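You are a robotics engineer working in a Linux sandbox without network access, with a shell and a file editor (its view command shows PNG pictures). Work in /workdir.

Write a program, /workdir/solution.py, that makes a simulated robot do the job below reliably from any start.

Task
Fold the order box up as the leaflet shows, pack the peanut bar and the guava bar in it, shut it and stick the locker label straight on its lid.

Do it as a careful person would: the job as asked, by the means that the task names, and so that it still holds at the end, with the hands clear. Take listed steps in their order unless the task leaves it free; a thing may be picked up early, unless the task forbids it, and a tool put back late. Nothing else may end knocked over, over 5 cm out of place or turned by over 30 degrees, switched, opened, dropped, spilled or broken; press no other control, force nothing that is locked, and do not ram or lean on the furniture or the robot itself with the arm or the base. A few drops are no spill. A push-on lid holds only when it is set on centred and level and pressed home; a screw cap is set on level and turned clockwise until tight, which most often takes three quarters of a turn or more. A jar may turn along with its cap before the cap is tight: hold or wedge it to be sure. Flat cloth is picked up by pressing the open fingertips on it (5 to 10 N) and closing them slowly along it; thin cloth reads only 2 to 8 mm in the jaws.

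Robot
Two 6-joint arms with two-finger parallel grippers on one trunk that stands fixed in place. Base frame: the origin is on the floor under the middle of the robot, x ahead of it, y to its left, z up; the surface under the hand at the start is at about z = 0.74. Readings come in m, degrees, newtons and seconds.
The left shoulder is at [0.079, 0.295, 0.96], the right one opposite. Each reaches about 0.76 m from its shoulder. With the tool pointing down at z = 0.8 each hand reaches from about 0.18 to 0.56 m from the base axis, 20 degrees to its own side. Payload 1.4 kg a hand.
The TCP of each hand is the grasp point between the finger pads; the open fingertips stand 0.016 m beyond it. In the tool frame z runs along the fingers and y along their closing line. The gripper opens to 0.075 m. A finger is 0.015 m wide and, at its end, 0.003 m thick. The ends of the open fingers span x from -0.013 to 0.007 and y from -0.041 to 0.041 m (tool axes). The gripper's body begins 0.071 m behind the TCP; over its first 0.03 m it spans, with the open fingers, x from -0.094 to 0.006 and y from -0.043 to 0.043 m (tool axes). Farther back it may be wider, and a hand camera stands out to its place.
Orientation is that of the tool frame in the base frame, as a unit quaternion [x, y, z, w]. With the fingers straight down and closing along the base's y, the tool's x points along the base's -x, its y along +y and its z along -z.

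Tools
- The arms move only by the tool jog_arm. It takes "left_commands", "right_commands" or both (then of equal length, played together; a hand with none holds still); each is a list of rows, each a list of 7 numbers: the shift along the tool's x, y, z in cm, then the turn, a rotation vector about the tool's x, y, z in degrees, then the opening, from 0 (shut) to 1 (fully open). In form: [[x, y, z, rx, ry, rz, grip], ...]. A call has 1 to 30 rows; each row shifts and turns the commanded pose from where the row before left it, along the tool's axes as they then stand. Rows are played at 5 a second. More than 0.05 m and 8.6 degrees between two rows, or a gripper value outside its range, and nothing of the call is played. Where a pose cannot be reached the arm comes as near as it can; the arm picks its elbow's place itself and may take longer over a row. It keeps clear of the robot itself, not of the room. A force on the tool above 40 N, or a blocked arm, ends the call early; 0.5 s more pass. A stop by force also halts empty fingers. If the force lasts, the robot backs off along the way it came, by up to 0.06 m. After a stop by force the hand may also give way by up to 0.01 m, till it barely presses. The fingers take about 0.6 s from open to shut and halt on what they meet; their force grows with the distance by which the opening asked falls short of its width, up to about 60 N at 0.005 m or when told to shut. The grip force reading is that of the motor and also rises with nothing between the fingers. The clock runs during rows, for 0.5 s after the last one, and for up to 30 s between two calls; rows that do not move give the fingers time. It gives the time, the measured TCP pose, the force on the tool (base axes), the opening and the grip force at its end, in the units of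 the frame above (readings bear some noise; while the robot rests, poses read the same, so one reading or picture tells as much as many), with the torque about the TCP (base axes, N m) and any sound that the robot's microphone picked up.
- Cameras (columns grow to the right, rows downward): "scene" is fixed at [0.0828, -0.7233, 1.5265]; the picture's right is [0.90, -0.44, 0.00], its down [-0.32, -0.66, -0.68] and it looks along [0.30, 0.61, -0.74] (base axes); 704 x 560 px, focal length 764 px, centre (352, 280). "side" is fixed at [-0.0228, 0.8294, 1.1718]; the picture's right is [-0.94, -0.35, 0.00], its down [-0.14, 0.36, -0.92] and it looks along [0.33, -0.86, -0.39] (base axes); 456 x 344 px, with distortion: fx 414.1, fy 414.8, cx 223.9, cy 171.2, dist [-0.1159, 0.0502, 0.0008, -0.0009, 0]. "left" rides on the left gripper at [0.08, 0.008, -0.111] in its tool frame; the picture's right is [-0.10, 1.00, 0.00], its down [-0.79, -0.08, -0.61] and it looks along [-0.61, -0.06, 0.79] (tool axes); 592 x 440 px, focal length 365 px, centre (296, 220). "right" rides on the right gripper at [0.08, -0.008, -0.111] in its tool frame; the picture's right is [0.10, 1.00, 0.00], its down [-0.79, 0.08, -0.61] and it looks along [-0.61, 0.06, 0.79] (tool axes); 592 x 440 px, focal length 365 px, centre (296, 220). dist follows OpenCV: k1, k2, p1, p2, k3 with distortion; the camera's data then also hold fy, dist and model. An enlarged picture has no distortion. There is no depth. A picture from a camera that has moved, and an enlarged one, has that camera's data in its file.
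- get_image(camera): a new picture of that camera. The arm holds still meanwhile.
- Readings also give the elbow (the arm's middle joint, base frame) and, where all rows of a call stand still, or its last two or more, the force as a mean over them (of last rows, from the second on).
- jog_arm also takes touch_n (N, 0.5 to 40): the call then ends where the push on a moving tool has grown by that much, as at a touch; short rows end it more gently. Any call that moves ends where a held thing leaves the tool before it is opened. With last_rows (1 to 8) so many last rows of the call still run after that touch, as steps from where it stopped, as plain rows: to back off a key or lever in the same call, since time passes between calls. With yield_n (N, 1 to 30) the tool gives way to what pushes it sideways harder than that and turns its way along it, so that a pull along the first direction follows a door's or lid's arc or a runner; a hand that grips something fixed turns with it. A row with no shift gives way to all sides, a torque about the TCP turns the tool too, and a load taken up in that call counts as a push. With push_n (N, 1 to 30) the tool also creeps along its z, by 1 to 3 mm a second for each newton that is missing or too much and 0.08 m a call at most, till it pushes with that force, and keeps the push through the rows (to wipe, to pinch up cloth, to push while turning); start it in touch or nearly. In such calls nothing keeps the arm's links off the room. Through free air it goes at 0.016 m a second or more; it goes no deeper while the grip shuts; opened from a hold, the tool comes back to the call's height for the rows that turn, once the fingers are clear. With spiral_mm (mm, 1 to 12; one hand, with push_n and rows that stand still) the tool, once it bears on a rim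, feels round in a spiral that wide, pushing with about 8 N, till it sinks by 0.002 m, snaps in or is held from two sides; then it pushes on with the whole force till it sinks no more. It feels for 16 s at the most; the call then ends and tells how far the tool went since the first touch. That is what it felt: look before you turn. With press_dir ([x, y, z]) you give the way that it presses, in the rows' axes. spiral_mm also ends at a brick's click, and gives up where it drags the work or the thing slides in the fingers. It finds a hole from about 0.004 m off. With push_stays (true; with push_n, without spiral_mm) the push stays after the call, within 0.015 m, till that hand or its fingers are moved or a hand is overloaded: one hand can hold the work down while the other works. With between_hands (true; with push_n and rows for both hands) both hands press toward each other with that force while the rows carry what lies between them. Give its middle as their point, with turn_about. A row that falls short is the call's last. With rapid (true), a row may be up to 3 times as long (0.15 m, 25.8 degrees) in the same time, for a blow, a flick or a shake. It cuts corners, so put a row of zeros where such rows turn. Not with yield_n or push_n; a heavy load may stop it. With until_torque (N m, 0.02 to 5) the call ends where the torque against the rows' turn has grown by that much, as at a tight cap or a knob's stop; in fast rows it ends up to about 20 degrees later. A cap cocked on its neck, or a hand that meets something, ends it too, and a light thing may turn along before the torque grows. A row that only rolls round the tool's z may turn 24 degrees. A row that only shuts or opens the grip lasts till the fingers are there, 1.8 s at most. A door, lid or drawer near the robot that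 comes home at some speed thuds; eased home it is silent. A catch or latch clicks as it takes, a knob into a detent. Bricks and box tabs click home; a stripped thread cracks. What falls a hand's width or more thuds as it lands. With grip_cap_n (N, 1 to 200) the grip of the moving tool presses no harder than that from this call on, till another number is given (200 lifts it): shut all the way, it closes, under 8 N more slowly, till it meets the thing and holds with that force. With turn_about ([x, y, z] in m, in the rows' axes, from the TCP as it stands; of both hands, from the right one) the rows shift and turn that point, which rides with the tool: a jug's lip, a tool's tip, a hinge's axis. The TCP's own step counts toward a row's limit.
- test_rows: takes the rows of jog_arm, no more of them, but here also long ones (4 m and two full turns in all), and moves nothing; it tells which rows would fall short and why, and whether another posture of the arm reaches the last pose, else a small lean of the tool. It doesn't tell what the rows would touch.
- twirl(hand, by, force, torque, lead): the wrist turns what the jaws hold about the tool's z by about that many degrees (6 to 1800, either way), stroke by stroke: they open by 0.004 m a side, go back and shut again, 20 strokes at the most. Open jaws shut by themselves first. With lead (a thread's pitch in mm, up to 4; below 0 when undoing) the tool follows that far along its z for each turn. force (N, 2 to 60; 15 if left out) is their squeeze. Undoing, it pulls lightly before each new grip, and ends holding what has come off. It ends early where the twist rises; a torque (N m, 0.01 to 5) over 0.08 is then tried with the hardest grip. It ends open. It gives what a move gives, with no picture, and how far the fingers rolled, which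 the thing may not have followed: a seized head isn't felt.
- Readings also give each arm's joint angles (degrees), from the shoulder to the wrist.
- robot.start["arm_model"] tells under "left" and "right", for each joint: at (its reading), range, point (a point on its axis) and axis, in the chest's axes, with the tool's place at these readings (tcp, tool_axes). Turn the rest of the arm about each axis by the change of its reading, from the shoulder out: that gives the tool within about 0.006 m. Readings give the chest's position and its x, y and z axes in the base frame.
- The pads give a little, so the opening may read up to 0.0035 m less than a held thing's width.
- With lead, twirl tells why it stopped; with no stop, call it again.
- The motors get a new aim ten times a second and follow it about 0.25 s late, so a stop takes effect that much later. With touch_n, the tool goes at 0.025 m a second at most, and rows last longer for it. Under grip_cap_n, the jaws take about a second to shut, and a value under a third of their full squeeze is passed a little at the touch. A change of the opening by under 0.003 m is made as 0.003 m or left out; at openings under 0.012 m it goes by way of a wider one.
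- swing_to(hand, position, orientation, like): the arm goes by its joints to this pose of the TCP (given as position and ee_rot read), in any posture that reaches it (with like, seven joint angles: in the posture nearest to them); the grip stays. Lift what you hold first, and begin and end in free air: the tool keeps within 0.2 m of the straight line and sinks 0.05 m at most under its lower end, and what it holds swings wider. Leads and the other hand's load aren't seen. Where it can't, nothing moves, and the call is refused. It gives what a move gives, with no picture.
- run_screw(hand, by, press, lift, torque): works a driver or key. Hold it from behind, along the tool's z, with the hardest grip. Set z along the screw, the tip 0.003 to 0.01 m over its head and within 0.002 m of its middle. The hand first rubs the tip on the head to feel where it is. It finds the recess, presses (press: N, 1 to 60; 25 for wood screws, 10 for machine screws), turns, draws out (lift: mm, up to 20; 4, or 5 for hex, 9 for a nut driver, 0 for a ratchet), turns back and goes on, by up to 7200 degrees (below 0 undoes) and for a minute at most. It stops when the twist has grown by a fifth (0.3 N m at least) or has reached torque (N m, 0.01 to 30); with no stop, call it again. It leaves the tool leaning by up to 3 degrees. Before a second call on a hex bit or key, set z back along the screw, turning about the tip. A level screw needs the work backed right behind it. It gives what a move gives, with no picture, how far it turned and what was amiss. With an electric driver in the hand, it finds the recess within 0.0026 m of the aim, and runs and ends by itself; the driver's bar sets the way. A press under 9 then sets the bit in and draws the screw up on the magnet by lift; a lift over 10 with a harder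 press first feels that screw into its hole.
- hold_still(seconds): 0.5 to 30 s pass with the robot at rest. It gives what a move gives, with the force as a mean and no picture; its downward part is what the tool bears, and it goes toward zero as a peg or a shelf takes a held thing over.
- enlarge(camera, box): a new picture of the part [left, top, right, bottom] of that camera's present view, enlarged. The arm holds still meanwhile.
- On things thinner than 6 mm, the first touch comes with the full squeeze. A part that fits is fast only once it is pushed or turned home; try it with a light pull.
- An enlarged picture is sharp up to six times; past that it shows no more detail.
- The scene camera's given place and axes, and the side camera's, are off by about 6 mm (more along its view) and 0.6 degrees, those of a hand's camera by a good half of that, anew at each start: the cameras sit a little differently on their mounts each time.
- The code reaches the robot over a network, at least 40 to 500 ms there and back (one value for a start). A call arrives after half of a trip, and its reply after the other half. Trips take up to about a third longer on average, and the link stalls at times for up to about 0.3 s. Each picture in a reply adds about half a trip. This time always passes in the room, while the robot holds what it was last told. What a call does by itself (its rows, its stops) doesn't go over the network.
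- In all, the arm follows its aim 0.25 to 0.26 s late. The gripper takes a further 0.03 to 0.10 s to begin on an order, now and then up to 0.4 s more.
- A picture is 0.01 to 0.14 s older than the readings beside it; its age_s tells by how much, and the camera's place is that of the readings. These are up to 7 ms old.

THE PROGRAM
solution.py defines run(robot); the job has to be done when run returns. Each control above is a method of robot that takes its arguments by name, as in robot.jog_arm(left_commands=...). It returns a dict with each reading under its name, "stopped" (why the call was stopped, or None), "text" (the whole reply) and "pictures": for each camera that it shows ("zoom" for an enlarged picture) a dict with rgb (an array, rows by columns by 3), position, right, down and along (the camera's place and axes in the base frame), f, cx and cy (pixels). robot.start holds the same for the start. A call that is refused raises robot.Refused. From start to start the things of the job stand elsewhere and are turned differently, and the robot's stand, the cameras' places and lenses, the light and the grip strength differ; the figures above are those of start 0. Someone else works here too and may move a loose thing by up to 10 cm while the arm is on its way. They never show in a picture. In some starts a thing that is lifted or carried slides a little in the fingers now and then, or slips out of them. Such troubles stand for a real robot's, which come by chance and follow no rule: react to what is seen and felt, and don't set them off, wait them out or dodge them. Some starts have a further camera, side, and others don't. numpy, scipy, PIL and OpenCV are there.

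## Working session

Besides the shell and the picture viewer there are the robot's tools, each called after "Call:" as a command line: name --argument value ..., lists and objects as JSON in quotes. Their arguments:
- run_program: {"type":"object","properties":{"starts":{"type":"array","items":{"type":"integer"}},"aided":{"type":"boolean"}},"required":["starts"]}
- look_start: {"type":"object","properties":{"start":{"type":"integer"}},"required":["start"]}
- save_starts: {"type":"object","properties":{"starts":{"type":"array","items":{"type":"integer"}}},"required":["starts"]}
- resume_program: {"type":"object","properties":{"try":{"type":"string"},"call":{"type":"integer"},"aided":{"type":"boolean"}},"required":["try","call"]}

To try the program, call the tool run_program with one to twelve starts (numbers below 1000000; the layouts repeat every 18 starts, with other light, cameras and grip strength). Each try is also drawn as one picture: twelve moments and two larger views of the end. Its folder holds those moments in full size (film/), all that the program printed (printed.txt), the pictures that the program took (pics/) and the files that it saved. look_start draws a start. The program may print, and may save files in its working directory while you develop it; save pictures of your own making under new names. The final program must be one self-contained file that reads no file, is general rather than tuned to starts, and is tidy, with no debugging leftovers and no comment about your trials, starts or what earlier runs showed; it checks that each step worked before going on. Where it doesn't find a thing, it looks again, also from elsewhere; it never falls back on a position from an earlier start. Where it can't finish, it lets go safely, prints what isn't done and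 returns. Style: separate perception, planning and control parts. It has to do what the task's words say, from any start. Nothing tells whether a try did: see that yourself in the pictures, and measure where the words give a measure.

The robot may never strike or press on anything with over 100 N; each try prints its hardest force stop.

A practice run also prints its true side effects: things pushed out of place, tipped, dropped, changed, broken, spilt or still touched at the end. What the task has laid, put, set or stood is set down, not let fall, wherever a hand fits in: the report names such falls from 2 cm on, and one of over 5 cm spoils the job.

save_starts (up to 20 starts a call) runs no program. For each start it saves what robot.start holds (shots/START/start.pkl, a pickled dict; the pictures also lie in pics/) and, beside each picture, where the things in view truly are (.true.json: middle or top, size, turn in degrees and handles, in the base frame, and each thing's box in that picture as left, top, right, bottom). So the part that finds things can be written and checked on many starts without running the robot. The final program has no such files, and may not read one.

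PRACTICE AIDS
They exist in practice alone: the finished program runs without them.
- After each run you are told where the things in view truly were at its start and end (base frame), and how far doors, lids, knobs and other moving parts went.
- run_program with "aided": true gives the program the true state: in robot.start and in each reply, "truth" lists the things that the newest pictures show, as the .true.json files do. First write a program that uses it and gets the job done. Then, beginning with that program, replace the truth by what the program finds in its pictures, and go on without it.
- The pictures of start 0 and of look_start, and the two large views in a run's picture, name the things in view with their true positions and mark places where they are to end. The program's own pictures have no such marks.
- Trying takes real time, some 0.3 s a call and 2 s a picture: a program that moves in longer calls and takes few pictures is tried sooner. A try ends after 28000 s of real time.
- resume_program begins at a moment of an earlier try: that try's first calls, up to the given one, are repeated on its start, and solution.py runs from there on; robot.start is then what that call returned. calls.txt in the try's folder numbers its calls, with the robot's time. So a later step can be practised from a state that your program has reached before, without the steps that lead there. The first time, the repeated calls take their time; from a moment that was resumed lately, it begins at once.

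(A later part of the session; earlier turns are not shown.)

```bash
cd /workdir && ls && wc -l src/*.py dev/*.py
```

```text
__pycache__
bd.sh
build.sh
bx.sh
bx_old.sh
dev
dry.py
dryall.sh
ed.py
exp
lib.py
mont.py
off.py
out.sh
pics
plot.py
rep.sh
runs
shots
sm.py
solution.py
src
src_old
src_old1
src_old2
src_old3
src_old4
src_old5
src_old6
start0
tmp
tr.sh
v.py
   212 src/a_geom.py
    88 src/b_model.py
    68 src/c0_world.py
   247 src/c2_vision.py
   150 src/c3_things.py
    72 src/c4_armmodel.py
   272 src/d_plan.py
    16 src/f0_poses.py
   372 src/f1_moves.py
   215 src/f2_moves.py
   126 src/f3_places.py
   192 src/g0_body.py
   126 src/g1_hands.py
   184 src/g2_eyes.py
   405 src/h_job.py
    30 dev/a_util.py
   234 dev/b_harness.py
    32 dev/c_replay.py
  3041 total
```

```bash
cd /workdir && cat src/h_job.py
```

```text
# ==============================================================================================
# THE JOB
# ==============================================================================================

ON_BACK_WALL = partial(press_holds, spots=[(100, v, 1.5) for v in (-75, -40, 40, 75)])
ON_BOTTOM = partial(press_holds, spots=[(25, v, 1.5, 90) for v in (-100, -50, 50, 100)])
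ON_SIDE_PANELS = partial(press_holds, spots=[(10, v, 1.5, 0) for v in (-200, -185, 185, 200)], force=22.0)
ON_SIDES = partial(press_holds, spots=[(10, -190, 1.5, 0), (10, 190, 1.5, 0), *((0, v, 1.5, 90) for v in (-100, -60, 60, 100))])
ON_RIM = partial(press_holds, spots=[(-18, v, 59.6, 0) for v in (-89, 89)], force=14.0)

FRONT = ["front", "left front ear", "right front ear"]
BITTEN = FRONT + ["bottom"]
WALLS = {"front": (front_wall_folds, FRONT), "back": (back_wall_folds, ["tuck", "lid", "back"])}
EARS = ["left back ear", "left front ear", "right back ear", "right front ear"]
LABEL_BALLS = chain_of_balls((-25, 0, 15, 18), (25, 0, 15, 18), 3)
ACROSS = dict(zip(BARS, (-32, 32)))  # mm from the tray's middle to where each bar is laid
TRAY = dict.fromkeys(["front", "back", *side_panels("left"), *side_panels("right")], 90.0)
SHUT = {"lid": 91.0, "tuck": 90.0}
TRIES = 4
WORTH_MOVING = 1.3  # the saving in a move's cost for which the box is set elsewhere first


def expect(condition, otherwise):
    if not condition:
        raise Failure(otherwise)


class Job:
    def __init__(self, robot):
        self.world = World()
        self.hands = Hands(Body(robot), self.world)
        self.eyes, self.planner = Eyes(self.hands), self.hands.planner
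        self.surveyed = self.label_taken = self.labelled = False

    def stages(self):
        """What is to be done, how it is done, and how to tell that it is."""
        def bent(name, least, most=180):
            return lambda: least <= self.world.angles[name] <= most

        return [("finding the things", self.find_things, lambda: self.surveyed),
                ("breaking the creases", self.break_creases, bent("front", 18)),
                ("front wall", partial(self.raise_wall, "front"), bent("front", 85, 100)),
                ("back wall", partial(self.raise_wall, "back"), bent("back", 85, 100)),
                *((ear, partial(self.fold_ear, ear), bent(ear, least)) for least in (70, 84) for ear in EARS),
                *((side + " side wall", partial(self.roll_side, side), partial(self.is_latched, side)) for side in SIDES),
                *(("packing the " + bar, partial(self.pack, bar), partial(self.is_packed, bar)) for bar in BARS),
                ("tuck flap", self.fold_tuck, bent("tuck", 48)),
                *((side + " wing", partial(self.fold_wing, side), bent(side + " wing", 85)) for side in SIDES),
                ("shutting the lid", self.shut_lid, bent("lid", 79)),
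                ("laying the label", self.lay_label, self.is_label_laid),
                ("pressing the label on", self.press_label, lambda: self.labelled)]

    def is_latched(self, side):
        return side + " inner" in self.world.fast

    def is_packed(self, name):
        return name not in self.world.bars

    def is_label_laid(self):
        return self.label_taken and self.eyes.label_on(lid_middle(self.world)) is not None

    def attempt(self, what, act, is_done):
        """Works at a stage until it is done; after a try that fails, the hands are freed and the box is seen afresh."""
        self.planner.setbacks = []
        for tries_left in reversed(range(TRIES)):
            try:
                if tries_left < TRIES - 1:
                    self.planner.setbacks.append(self.hands.last_way)
                    self.free_hands()
                    if self.surveyed:
                        self.eyes.look(reach=15)
                if not is_done():
                    act()
                return expect(is_done(), "it didn't hold")
            except Failure:
                if not tries_left:
                    raise

    def free_hands(self):
        hands = self.hands
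        for side in sorted(SIDES, key=lambda side: bool(hands.holding) and hands.holding.side == side):
            hands.withdraw(side)
        hands.park(*SIDES)

    def prepare(self, ways, touched, holds=None):
        """Chooses among the ways to make a move on the box and those to hold it meanwhile, takes the hold
        and brings the other hand to its start. Gives the move for the box as it is seen from there."""
        world, hands = self.world, self.hands

        def approached(move):
            hands.approach(move)
            self.eyes.look([*self.eyes.fixed, move.side])
            return apart(world.box, planned) < 0.01 and replace(move, steps=moved(move.steps, world.box @ inv(planned)))

        for _ in range(TRIES):
            planned = world.box
            if holds:
                move, hold = self.planner.best_with_hold(ways(world), touched, hands.with_present(holds(world)))
            else:
                move, hold = self.planner.best(ways(world), touched), None
            if not hands.has_hold(hold):
                hands.let_go()
                hold = hold and approached(hold)
                if hold:
                    hands.take_hold(hold)
                if (holds and not hold) or "bottom" in world.worked:
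                    continue
            move = approached(move)
            if move:
                return move
            hands.let_go()
        raise Failure("the box doesn't stay where it is")

    def make(self, ways, touched, holds=None):
        move = self.prepare(ways, touched, holds)
        self.hands.lead(move.side, move.steps)
        self.stand_back()

    def stand_back(self, reach=8):
        """Takes both hands away, so that all cameras see the box, and looks at it."""
        self.hands.let_go()
        self.hands.park(*sorted(SIDES, key=lambda side: side != self.hands.last_way[0]))
        self.eyes.look(reach=reach)

    def take_box_to(self, goal):
        """Takes the box to the goal, unless it is about there or no hand can get at it."""
        (distance, angle), ways = gap(self.world.box, goal), partial(box_returns, goal=goal)
        if (distance > 0.01 or angle > 4) and self.planner.least_cost(ways(self.world), FRONT) < 4:
            self.make(ways, FRONT)

    def set_box_for(self, ways, touched):
        """Takes the box to where a move is made with more ease, if there is such a place."""
        cost = partial(cost_at, self.planner, moves=ways(self.world), touched=touched)
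        present = cost(self.world.box)
        if present > WORTH_MOVING:
            goal = min(box_places(self.world), key=cost)
            if cost(goal) < present - WORTH_MOVING:
                self.take_box_to(goal)

    def work(self, ways, touched, holds=None):
        self.set_box_for(ways, touched)
        self.make(ways, touched, holds)

    def find_things(self):
        self.hands.park(*SIDES)
        self.eyes.find_blank()
        self.eyes.survey()
        self.eyes.measure_arms()
        self.eyes.survey()
        self.surveyed = True

    def first_place_cost(self, box):
        world = copy(self.world)
        world.box, world.bars = box, {}
        try:
            move, _ = Planner(world, self.hands.arms).best_with_hold(first_folds(world, work_place(world)), BITTEN, ON_BACK_WALL(world))
        except Failure:
            return np.inf
        return move.cost + first_place_costs(world, [box])[0]

    def place_blank(self):
        """Moves the bars out of the way and slides the flat blank to where its first fold can be made."""
        world = self.world
        least, goal = min(((self.first_place_cost(box), box) for box in first_places(world)), key=lambda entry: entry[0])
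        for strokes in range(14):
            course = blank_course(world, goal)
            is_placed = self.first_place_cost(world.box) < least + 1.5 + 0.3 * strokes
            points = needed_room(world, [world.box] if is_placed else course)
            in_the_way = [name for name in BARS if bar_room(world.bars[name], points) < 0.008]
            awkward = [name for name in BARS if strokes < 3 and not self.can_pack(name, world.bars[name])]
            if not (self.shift_bar(in_the_way + awkward, points) or self.shift_bar(in_the_way, points, anywhere=True)):
                if is_placed:
                    return
                self.slide_blank(course[:4])
            self.eyes.look(reach=20)
        raise Failure("the flat box doesn't slide into place")

    def slide_blank(self, course):
        world, hands = self.world, self.hands
        left = self.planner.best(slides(world, course, "left"), ())
        right = self.planner.best_beside(slides(world, course, "right"), (), left)
        for move in (left, right):
            hands.travel(move.side, move.steps[0].tip, 0.0)
        if self.eyes.look(list(self.eyes.fixed)) < 0.008:
            hands.body.follow(left=left.steps, right=right.steps)
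            world.box = course[-1]

    def break_creases(self):
        world, hands = self.world, self.hands
        self.place_blank()
        goal = work_place(world)
        move = self.prepare(partial(first_folds, goal=goal), BITTEN, ON_BACK_WALL)
        bite, fold, carry = sections(move)
        hands.lead(move.side, bite)
        self.eyes.look()
        expect(world.angles["bottom"] > 2, "the finger slipped off the front edge")
        hands.lead(move.side, fold)
        hands.let_go()
        hands.park(OTHER[move.side])
        self.eyes.look()
        expect(world.angles["bottom"] > 20, "the front wall isn't in the fingers")
        hands.lead(move.side, carry)
        self.stand_back(15)

    def raise_wall(self, name):
        """Bends a wall so far over that it springs back to upright."""
        world, hands, (ways, touched) = self.world, self.hands, WALLS[name]
        ways = partial(ways, goal=EARS_LANDED)
        self.set_box_for(ways, touched)
        move = self.prepare(ways, touched, ON_BOTTOM if name == "front" else ON_SIDE_PANELS)
        (bending, release), planned, force = sections(move), world.box, 8.0

        def press(force, lead=0.0):
            return wall_press(world, name, moved(bending, world.box @ inv(planned))[-1], force, lead)

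        hands.lead(move.side, bending)
        lack = UPRIGHT / KEPT - EARS_LANDED
        while force < 27 and lack > 2 and apart(world.box, planned) < 0.01:
            hands.lead(move.side, [press(force, min(3.0, 0.6 * lack))])
            self.eyes.look()
            before, lack = lack, UPRIGHT / KEPT - world.angles[name]
            force += np.clip((lack - 2) / 2.2, 0.0, 2.8) + 1.2 * (before - lack < 1)
        hands.lead(move.side, [replace(press(force / 2), dwell=SETTING)] + moved(release, world.box @ inv(planned)))
        self.stand_back()

    def fold_ear(self, name):
        self.work(partial(ear_folds, name=name, goal=150), [name], ON_SIDES)

    def straighten_walls(self, holds):
        for name, (ways, touched) in WALLS.items():
            for goal in (92, 96):
                if self.world.angles[name] < UPRIGHT - 2.5:
                    self.make(partial(ways, goal=goal), touched, holds)

    def roll_side(self, side):
        world, body, other, panels = self.world, self.hands.body, OTHER[side], side_panels(side)
        if self.is_latched(other):
            holds = partial(side_holds, side=other)
        else:
            holds = partial(press_holds, spots=[(u, SIGN[other] * 93, 1.5, 90) for u in (0, 12, 25)])
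        if world.angles[panels[0]] < 8:
            self.work(partial(side_lifts, side=side), panels[:3], holds)
            expect(world.angles[panels[0]] >= 8, "the finger slipped off the side panel's edge")
        if world.angles[panels[0]] < 80:
            self.set_box_for(partial(side_rolls, side=side), panels)
            if not self.is_latched(other):
                self.straighten_walls(holds)
            self.make(partial(side_rolls, side=side), panels, holds)
            expect(world.angles[panels[0]] >= 80, "the side wall sprang back")
        elif "click" not in body.heard:
            self.work(partial(side_strokes, side=side), panels)
        self.make(partial(top_presses, side=side), panels)
        expect("click" in body.heard, "the tabs didn't click into their slots")
        world.angles.update(dict.fromkeys(panels, 90.0))
        world.fast, body.heard = world.fast | set(panels), ""

    def reach_for(self, name, place, ways, touched):
        """Brings a hand to the start of the best way to take a thing. Gives that move for the
        thing as it is seen from there, and the thing's pose."""
        for _ in range(TRIES):
            planned, move = place, self.planner.best(ways(place), touched)
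            self.hands.approach(move)
            place = self.eyes.locate(name, planned, [move.side])
            if apart(place, planned, 0.04) < 0.012:
                taking, rest = sections(move)
                return replace(move, steps=moved(taking, place @ inv(planned)) + rest), place
        raise Failure("the %s doesn't stay where it is" % name)

    def carry_bar(self, name, ways, into_box=False):
        """Takes a bar to where the best of the ways leads, and tells the pose that it should then have."""
        world, hands = self.world, self.hands
        move, world.bars[name] = self.reach_for(name, world.bars[name], ways, [name])
        (taking, laying), side, arm = sections(move), move.side, hands.arms[move.side]
        hands.lead(side, taking)
        expect(0.04 < arm.opening < 0.058, "the %s isn't in the fingers" % name)
        world.carried, planned, held = name, world.box, inv(taking[-2].tip) @ world.bars[name]
        load = np.column_stack([apply(held, BAR_BALLS[:, :3]), BAR_BALLS[:, 3]])
        try:
            hands.travel(side, laying[0].tip, load=load)
            if into_box:
                self.eyes.look()
                laying = moved(laying, world.box @ inv(planned))
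        except Failure:
            hands.travel(side, taking[-1].tip, load=load)
            hands.lead(side, [Step(taking[-2].tip, pace=0.004)])
            raise
        finally:
            world.carried = None
        expect(arm.opening > 0.01, "the %s slipped out of the fingers" % name)
        hands.lead(side, laying)
        return next(step.tip for step in laying if step.squeeze) @ held

    def shift_bar(self, names, points, anywhere=False):
        """Lays one of these bars clear of the points, where it can be packed from or else anywhere. Tells whether one could be."""
        for name in names:
            rests = (rest for rest in bar_rests(self.world, name, points) if anywhere or self.can_pack(name, rest[1]))
            ways = partial(bar_shifts, goals=list(islice(rests, 8)))
            if self.planner.least_cost(ways(self.world.bars[name]), [name]) < TOO_CRAMPED:
                laid = self.carry_bar(name, ways)
                self.hands.park(*SIDES)
                self.world.bars[name] = self.eyes.locate(name, laid)
                return True
        return False

    def can_pack(self, name, bar):
        """Whether a hand can take a bar from this pose into the tray at its work place, when its turn comes."""
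        world = copy(self.world)
        world.angles, world.bars = TRAY, {later: world.bars[later] for later in BARS[BARS.index(name) + 1:]}
        world.box = work_place(world)
        return Planner(world, self.hands.arms).least_cost(bar_packs(world, bar, ACROSS[name]), ()) < 5

    def pack(self, name):
        world = self.world
        self.take_box_to(work_place(world))
        world.bars.update({bar: self.eyes.locate(bar, place) for bar, place in world.bars.items()})
        footprint = around(world.corners(), 0.04) * [1, 1, 0] + TABLE * Z
        for _ in range(2):
            if not self.can_pack(name, world.bars[name]) and not self.shift_bar([name], footprint):
                self.shift_bar(reversed(world.bars), footprint, anywhere=True)
        self.carry_bar(name, partial(bar_packs, world, across=ACROSS[name]), into_box=True)
        expect(self.eyes.is_in_box(name), "the %s isn't seen in the box" % name)
        del world.bars[name]

    def fold_tuck(self):
        self.work(partial(tuck_folds, goal=122), ["tuck"])

    def fold_wing(self, side):
        self.work(partial(wing_folds, side=side, goal=161), [side + " wing"], partial(front_holds, side=OTHER[side]))

    def label_cost(self, yaw):
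        """How hard it would be to get the label onto the shut box if that were turned so."""
        world = copy(self.world)
        world.box, world.angles = slid(work_place(world), (0, 0, yaw)), {**world.angles, **SHUT}
        return Planner(world, self.hands.arms).least_cost(label_takes(world, world.label), ["feeder", "lid"]) + (yaw / 40) ** 2

    def shut_lid(self):
        world, hands = self.world, self.hands
        self.take_box_to(slid(work_place(world), (0, 0, min((0, 15, 30, 45, -15, -30), key=self.label_cost))))
        move = self.prepare(lid_shuts, ["tuck", "lid"], ON_RIM if world.angles["lid"] > 20 else None)
        wedging, tucking, pressing = sections(move)
        hands.lead(move.side, wedging)
        if hands.holding:
            hands.let_go()
            hands.park(OTHER[move.side])
        hands.lead(move.side, tucking)
        planned = world.box
        self.eyes.look(reach=15)
        expect(world.angles["lid"] > 64 and world.angles["tuck"] > 92, "the tuck flap isn't inside the front wall")
        hands.lead(move.side, moved(pressing, world.box @ inv(planned)))
        self.stand_back(12)

    def bring_label(self, side, held):
        """Takes the label over the lid and tells the pose of its strip in the hand, which is expected to be as given."""
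        for _ in range(3):
            self.hands.travel(side, label_laying(self.world, side, held).steps[0].tip, load=LABEL_BALLS)
            self.hands.park(OTHER[side])
            tip = self.hands.arms[side].tip
            seen = self.eyes.held_strip(tip @ held)
            expect(seen is not None, "the label isn't in the fingers")
            held, turn = inv(tip) @ seen, gap(seen, tip @ held)[1]
            if turn < 7:
                break
        self.eyes.look()
        return held

    def lay_label(self):
        world, hands, eyes = self.world, self.hands, self.eyes
        world.angles, world.fast = {**world.angles, **SHUT}, set(NAMES)
        move, _ = self.reach_for("label", world.label, partial(label_takes, world), ["feeder", "lid"])
        side, self.label_taken = move.side, True
        hands.lead(side, sections(move)[0])
        laying = label_laying(world, side, self.bring_label(side, inv(label_grip(*move.note)) @ HANGING_STRIP))
        hold = self.planner.best_beside(label_holds(world, OTHER[side]), ["lid"], laying, 0.08)
        down, out = sections(laying)
        hands.lead(side, down)
        hands.travel(hold.side, hold.steps[0].tip, 0.0)
        hands.take_hold(hold)
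        hands.lead(side, out)
        hands.park(side)
        hands.let_go()
        hands.park(hold.side)
        eyes.look()

    def press_label(self):
        self.make(label_presses, ["lid"])
        self.hands.park(*SIDES)
        lid = lid_middle(self.world)
        label = self.eyes.label_on(lid)
        expect(label is not None and apart(label, lid) < 0.015, "the label isn't seen straight on the lid")
        self.labelled = True


def run(robot):
    job = Job(robot)
    stages = job.stages()
    try:
        while stages:
            job.attempt(*stages[0])
            stages.pop(0)
    except (Failure, robot.Refused) as failure:
        print("Stopped at '%s': %s. Not done: %s." % (stages[0][0], failure, ", ".join(stage[0] for stage in stages)))
        try:
            job.free_hands()
        except (Failure, robot.Refused) as failure:
            print("The hands aren't clear: %s." % failure)
```

```bash
cd /workdir && cat src/f2_moves.py && cat src/f0_poses.py
```

```text
BAR_BALLS = np.vstack([chain_of_balls((-34, y, 0, 10), (34, y, 0, 10), 4) for y in (-17, 17)])


def bar_grips(bar, hand_leans):
    """Ways to take a bar by its long sides: the tip pose in the bar's frame, and the steps up to the lift."""
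    for side, turn, lean in product(SIDES, (0, 180), hand_leans):
        held = standing(hand(0, lean), np.array([-0.005, 0, -0.004]), 0.06)
        grasp = bar @ pose(rot(Z, turn)) @ held
        yield side, lean, held, [Step(drawn_back(grasp, 0.075), WIDEST), Step(drawn_back(grasp, 0.025), WIDEST, exact=True),
                                 Step(grasp, WIDEST, pace=0.005), Step(grasp, squeeze=5.0),
                                 Step(shifted(grasp, 0.015 * Z), check=True)]


def bar_packs(world, bar, across):
    """Ways to lay a bar from front to back in the tray, this many mm left of its middle. The hand
    leans toward the robot there, so that it clears the lid."""
    moves = []
    for side, lean, held, steps in bar_grips(bar, [(-30, 0), (-36, 0)]):
        def laid(back, height, opening=0.0, inward=0.0, **more):
            place = np.array([back, across - np.sign(across) * inward, height + 10]) * MM
            return Step(world.box @ pose(p=place) @ held, opening, **more)

        steps = steps + [laid(-2, 80, inward=10), laid(-2, 66, inward=5, exact=True), laid(0, 8), laid(9, 4, pace=0.004),
                         laid(9, 0, push=-3 * Z, pace=0.003), laid(9, 0), laid(9, 0, 0.06, squeeze=FULL_GRIP),
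                         laid(2, 25, 0.06), laid(-6, 80, 0.06, 10)]
        moves.append(Move(side, steps, (lean[0] / 60) ** 2, lean))
    return moves


def bar_shifts(bar, goals):
    """Ways to put a bar down elsewhere on the table; each goal comes with its cost."""
    moves = []
    for side, lean, held, steps in bar_grips(bar, list(product((-45, -30, -15, 0, 15, 25), (0, -12, 12)))):
        for cost, goal in goals:
            laid = goal @ held
            ending = [Step(shifted(laid, 0.015 * Z)), Step(laid, push=-3 * Z, pace=0.004), Step(laid),
                      Step(laid, WIDEST, squeeze=FULL_GRIP), Step(shifted(laid, 0.05 * Z), WIDEST)]
            moves.append(Move(side, steps + ending, cost + (lean[0] / 40) ** 2 + (lean[1] / 10) ** 2, (lean, *goal[:2, 3])))
    return moves


# A wing's angle, and the left hand's heading and lean as it sweeps it there, under the tuck flap
WING_SWEEP = [(0, -70, 0, 60), (55, -70, -10, 62), (110, -72, -22, 68), (165, -78, -26, 77)]


def wing_folds(world, side, goal):
    name, mirror = side + " wing", SIGN[side]
    course, moves = there_and_back(world.angles[name], goal, 22), []
    states = [{name: angle, "lid": world.angles["lid"] + effort * np.interp(angle, [45, 120, 160], [12, 0, -4])} for angle, effort, _ in course]
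    frames = [world.frames(**state)[name] for state in states]
    for turn, upright in product((0, -20, 20), (0, 9, 18)):
        steps = []
        for (angle, effort, is_goal), state, frame in zip(course, states, frames):
            heading, ahead, out = looked_up(WING_SWEEP, angle)
            out -= np.interp(angle, [55, 120], [upright, 0])
            tip = pose(world.box[:3, :3] @ hand(mirror * (heading + turn), (ahead, mirror * out)), apply(frame, [0.155, mirror * 0.117, 0]))
            steps.append(Step(against(frame, name, tip, -frame[:3, 2])[0], 0.0, 2.8 * effort * frame[:3, 2], state,
                              dwell=is_goal * SETTING, tracked=effort == 1))
        first, last = (shifted(steps[i].tip, -0.015 * frames[i][:3, 2]) for i in (0, -1))
        clear = 0.04 * mirror * world.box[:3, 1] + 0.02 * Z
        steps = [Step(shifted(first, clear)), Step(first, exact=True)] + steps
        steps += [Step(tip, angles=steps[-1].angles) for tip in (last, shifted(last, clear))]
        moves.append(Move(side, steps, abs(turn) / 20 + upright / 5, (turn, upright)))
    return moves


def tuck_folds(world, goal):
    """Ways to pinch the tuck flap of the upright lid and bend it forward; the upper finger alone then
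    presses it on, along the lid, so that the lid's own crease stays as it is."""
    leaning = {"lid": -3.0}
    upright, hinge, moves, start = Hinge(world, "tuck"), Hinge(world, "tuck", **leaning), [], world.angles["tuck"]
    for side, flip, slant, along in product(SIDES, (1, -1), (15, 30, 45), (0, 20, 40)):
        finger = OuterFinger(hinge, 53.4, -SIGN[side] * along, flip, -SIGN[side] * slant)

        def pressing(angle, force, **more):
            tilt, overlap, opening, back = (np.interp(angle, [100, goal], ends) for ends in ((16, 22), (19, 24), (20, 32), (0.1, 0.4)))
            step = finger.under(angle, tilt, overlap, opening, pace=0.005, **more)
            return replace(step, push=force * (back * world.box[:3, 0] - Z))

        grip = Step(pose(astride(upright, start, flip, finger.slant), upright.point(finger.along, 39, start)))
        steps = [Step(drawn_back(grip.tip, 0.05), 0.04), Step(grip.tip, 0.04, exact=True), grip, grip]
        folds = carried(world, "tuck", grip, [{"tuck": a, **leaning} for a in span(start, 80, 21)[1:]])
        steps += [replace(step, push=-6.5 * sin(step.angles["tuck"]) * Z) for step in folds]
        steps += [pressing(105, 6), pressing(goal, 5.5, dwell=3.0), pressing(95, 1.5), pressing(70, 0)]
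        steps += [replace(steps[-1], tip=drawn_back(shifted(steps[-1].tip, 0.008 * Z), by)) for by in (0.0, 0.05)]
        moves.append(Move(side, steps, (slant / 60) ** 2, (flip, slant, along)))
    return moves


@dataclass
class Wedge:
    """A hand astride the ridge between the lid and its bent tuck flap, leaning to its own side by the slant."""
    world: World
    side: str
    slant: float

    def facing(self, lean):
        """The hand's orientation, leaning toward the box's front, and the way from its front finger to its rear one."""
        mirror = SIGN[self.side]
        R = self.world.box[:3, :3] @ rot(Y, -lean) @ hand(-90 * mirror, (0, self.slant * mirror))
        return R, mirror * R[:, 1]

    def on(self, name, beyond, state):
        """The point of a panel's outside that lies this many mm beyond the ridge, and the way into the panel there."""
        frame = self.world.frames(**state)[name]
        return apply(frame, np.array([223.6 + beyond, SIGN[self.side] * 28, -1.5]) * MM), frame[:3, 2]

    def step(self, lid, tuck, spare=0.0, push=0.0, clear=0.0, radius=33.0, **more):
        """The front finger bears on the tuck flap at this radius; the rear one keeps the spare mm from the lid."""
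        state, lean = {"lid": lid, "tuck": tuck}, max(lid - 38, 0)
        (R, rearward), (front, _), (ridge, inward) = self.facing(lean), self.on("tuck", radius, state), self.on("lid", 0, state)
        opening = min((ridge - front) @ inward / (rearward @ inward) + spare * MM, WIDEST)
        push = push * self.world.box[:3, :3] @ [sin(lean / 2), 0, -cos(lean / 2)]
        return Step(pose(R, front + rearward * opening / 2 + clear * MM * Z), opening, push, state, 0.005, **more)

    def bending(self, lid, tuck, spare, push, radius):
        """The front finger pushes the tuck flap toward the lid's crease, so that the lid stays as it is."""
        return replace(self.step(lid, tuck, spare, radius=radius, tracked=True), push=-push * Hinge(self.world, "lid").ray(lid + 8))

    def pressing(self, lid, push, lean=-4.0, opening=0.064, clear=0.0, **more):
        """The rear finger bears on the lid."""
        state, (R, rearward) = {"lid": lid, "tuck": 90.0 + (90 - lid) / 2}, self.facing(lean)
        return Step(pose(R, self.on("lid", -42, state)[0] - opening / 2 * rearward + clear * MM * Z), opening, -push * Z, state, 0.005, **more)


WEDGED = 126  # with the tuck flap bent this far the wedge doesn't slip, and the flap keeps the spring that holds the lid shut


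def lid_shuts(world):
    """Ways to shut the lid: one finger bends the tuck flap far in, the other closes on the lid behind
    it, and the two carry that wedge down until the flap is inside the front wall. The rear finger
    then presses the lid home."""
    moves, lid, tuck = [], max(world.angles["lid"], 0.0), world.angles["tuck"]
    for wedge in (Wedge(world, side, slant) for side, slant in product(SIDES, (15, 25, 35))):
        steps = [wedge.step(lid, tuck, 25, clear=35, radius=30), wedge.step(lid, tuck, 25, clear=15, radius=30, exact=True)]
        steps += [wedge.bending(0.85 * lid, *way) for way in ((tuck + 15, 15, 2.5, 28), (110, 4, 4, 28), (WEDGED, 0, 3.5, 33))]
        steps[-1].check = True
        steps += [wedge.step(down, WEDGED, 0, np.interp(down, [15, 50], [2.0, 1.0]), tracked=True) for down in span(min(lid + 16, 60), 72, 19)]
        steps[-1].check = True
        steps += [wedge.pressing(76, 3.5, 20, 0.041), wedge.pressing(78, 3.5, 6, 0.048), wedge.pressing(81, 3.5), wedge.pressing(90, 4),
                  wedge.pressing(91, 10, dwell=SETTING), wedge.pressing(90, 0), wedge.pressing(90, 0, clear=50)]
        moves.append(Move(wedge.side, steps, abs(wedge.slant - 25) / 30, wedge.slant))
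    return moves


PINCH = np.array([-0.009, 0.0, 0.0])  # where the fingers meet on the label
HANGING_STRIP = turn_about(PINCH, Y, 30) @ inv(STRIP_TO_LABEL)  # and about where its coloured strip then droops to


def label_grip(angle, flip, slant):
    """In the label's frame, the tip pose that pinches its near edge by the faces, with the hand raised by the angle."""
    return pose(rot(Y, angle - 90) @ hand(-90 * flip, (0, slant)), PINCH)


def lid_middle(world):
    return pose(world.box[:3, :3], apply(world.frames()["lid"], [0.1689, 0, -CARD / 2]))


def on_lower_finger(tip, opening, **more):
    """The step at which the lower of the two open fingers is where the shut ones are in this pose."""
    return Step(shifted(tip, opening / 2 * tip[:3, 1] * np.sign(tip[2, 1])), opening, **more)


def label_takes(world, label):
    """Ways to get a finger under the part of the label that stands out from the feeder, to pinch it
    and to peel it off; each ends in the pose in which that grip lays it on the lid."""
    moves = []
    for side, way in product(SIDES, product((40, 48, 56), (1, -1), (0, -15, -30, 15, 30))):
        grip, wide = label_grip(*way), 29 / cos(way[0])

        def at(x, z, opening=0.0, **more):
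            return on_lower_finger(label @ shifted(grip, np.array([x, 0, z]) * MM), opening * MM, **more)

        steps = [at(-35, 25, wide), at(-26, -19, wide), at(0, -19, wide, exact=True), at(0, -9, wide * 0.55, pace=0.004),
                 at(0, -4, 10, pace=0.003), at(0, -4, 10), at(1, -1, 0), at(1, -1, squeeze=25.0), at(0, 14, pace=0.003),
                 at(-10, 45, pace=0.004, check=True), Step(shifted(lid_middle(world) @ grip, 0.05 * Z)), Step(lid_middle(world) @ grip)]
        moves.append(Move(side, steps, ((way[0] - 35) / 18) ** 2 + (way[2] / 30) ** 2, way))
    return moves


def label_laying(world, side, held):
    """The steps that lay down a label whose strip has this pose in the hand: its far edge comes first, and the
    rest is turned down about that. Then those that draw the lower finger out from under it."""
    lid, tip = lid_middle(world), pose(HANGING_STRIP[:3, :3]) @ inv(held)
    (x, y, z), R = tip[:3, 3], tip[:3, :3]
    length, droop = np.hypot(x, z) + 0.005, np.degrees(np.arctan2(z, -x))
    arc = [lid @ pose(R, (0.023 - length * cos(angle), y, length * sin(angle))) for angle in np.linspace(droop, 5, 4)]
    out = shifted(arc[-1], -0.028 * unit(arc[-1][:3, 2] * [1, 1, 0] + lid[:3, 0]))
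    return Move(side, [Step(shifted(arc[0], 0.025 * Z)), Step(shifted(arc[0], 0.012 * Z), exact=True),
                       *(Step(tip, pace=0.003) for tip in arc), Step(arc[-1], push=-2 * Z, check=True),
                       on_lower_finger(arc[-1], 0.01), on_lower_finger(arc[-1], 0.01, squeeze=FULL_GRIP),
                       on_lower_finger(out, 0.01, pace=0.003), on_lower_finger(drawn_back(out, 0.03), 0.01)])


def label_holds(world, side):
    """Ways to press the label's far part on the lid while the other hand still has its near edge."""
    moves, lid = [], lid_middle(world)
    for heading, ahead, out in product((-120, -90, -60, -30, 0), (0, 12, 24), (25, 40, 52)):
        tip = lid @ standing(hand(SIGN[side] * heading, (ahead, SIGN[side] * out)), np.array([0.012, SIGN[side] * 0.024, 0]))
        steps = [Step(drawn_back(tip, 0.045)), Step(shifted(tip, 0.008 * Z), exact=True), Step(tip, pace=0.003), Step(tip, push=-6 * Z)]
        moves.append(Move(side, steps, (out / 80) ** 2, (heading, ahead, out)))
    return moves


def label_presses(world):
    """Ways to press the label on all over, from its middle outward, with both fingertips."""
    moves, lid = [], lid_middle(world)
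    for side, lean in product(SIDES, (0, -12, -24)):
        steps = []
        for opening, row in product((0.008, 0.027, 0.046, 0.064), (0.0, 0.015, -0.015)):
            tip = lid @ standing(hand(0, (lean, 0)), row * X)
            above = Step(shifted(tip, 0.008 * Z), opening)
            steps += [replace(above, exact=not steps), Step(tip, opening, pace=0.004), *[Step(tip, opening, -7 * Z)] * 3, above, above]
        moves.append(Move(side, [Step(shifted(steps[0].tip, 0.03 * Z))] + steps, (lean / 16) ** 2, lean))
    return moves
DOWN = np.diag([-1.0, 1.0, -1.0])


def hand(heading, lean=(0.0, 0.0)):
    """A hand's orientation: its body lies toward the heading from its fingers, and its wrist
    leans by so many degrees toward x and y."""
    return rotvec(np.radians([-lean[1], lean[0], 0.0])) @ rot(Z, heading) @ DOWN


def leans(*sizes, count=8):
    return [size * np.array([cos(a), sin(a)]) for size in sizes for a in np.arange(count if size else 1) * 360 / count]


def standing(R, point, opening=0.0):
    """The tip pose above a point at which the lowest corner of the fingers is at its height."""
    return pose(R, point + Z * (max(-0.006 * R[2, 0], 0.006 * R[2, 0]) + (opening / 2 + 0.003) * abs(R[2, 1])))
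```

```bash
cd /workdir && python3 sm.py 103 16 19 80 89 74 81 82 77 | cut -c1-260
```

```text
S74: [16]; #706 tuck_folds L c0.4; front=87?; lid=-1? tuck=70; [17]; #722 wing_folds L c1.6; front=89; box 378,64,-0.1 lw=96; [18]; #768 wing_folds R c1.9; rw=96; [19]; #814 lid_shuts L 25 c0.4 front:5@9; regain left 6,-4,1; front=88?; front=90 back=91 lid=78 
S77: [16]; #664 tuck_folds R c0.6 margin7; front=87?; regain right 4,-4,3; box 381,66,-0.9 back=91? tuck=37; #689 tuck_folds R c0.1; front=89; front=88? back=89? tuck=63; [17]; #705 wing_folds L c1.6; front=89; lw=95; [18]; #750 wing_folds R c4.0; tuck=60?; rw
S80: [16]; #647 tuck_folds R c0.2; lid=-1? tuck=71?; [17]; #666 wing_folds L c1.6; front=90; front=88? lw=95; [18]; #711 wing_folds R c2.7; front=90; box 383,40,1.0 front=88? rw=96; [19]; BOXTO 384,45,30.0; #756 box_returns R c0.0; front=90; box 381,44,30.1 fr
S81: **1@170 out of reach; **12@576 the tabs didn't click into their slots; [16]; #744 tuck_folds L c0.3; box 379,31,-3.0 tuck=61?; [17]; #761 wing_folds L c1.3; front=90; front=88? lw=95; [18]; #806 wing_folds R c2.8; regain right 6,-4,1; box 377,30,-2.9; rw=
S82: [16]; #724 tuck_folds R c0.6; box 373,103,-0.2; tuck=70; [17]; #742 wing_folds L c1.9 margin7; regain right -1,-3,-5; lw=97; [18]; #789 wing_folds R c3.9; front=90; rw=98; [19]; BOXTO 376,105,30.0; #835 box_returns L c0.0; box 378,104,29.6; #851 lid_shuts
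S89: [16]; #761 tuck_folds R c0.6; box 390,102,-0.1 tuck=50; [17]; #778 wing_folds L c1.7 margin6; front=90; lw=98; [18]; BOXTO 368,135,0.0; #822 box_returns L c0.0; box 367,135,-0.1; #837 wing_folds R c4.3; rw=93?; [19]; BOXTO 388,105,0.0; #882 box_returns L 
```

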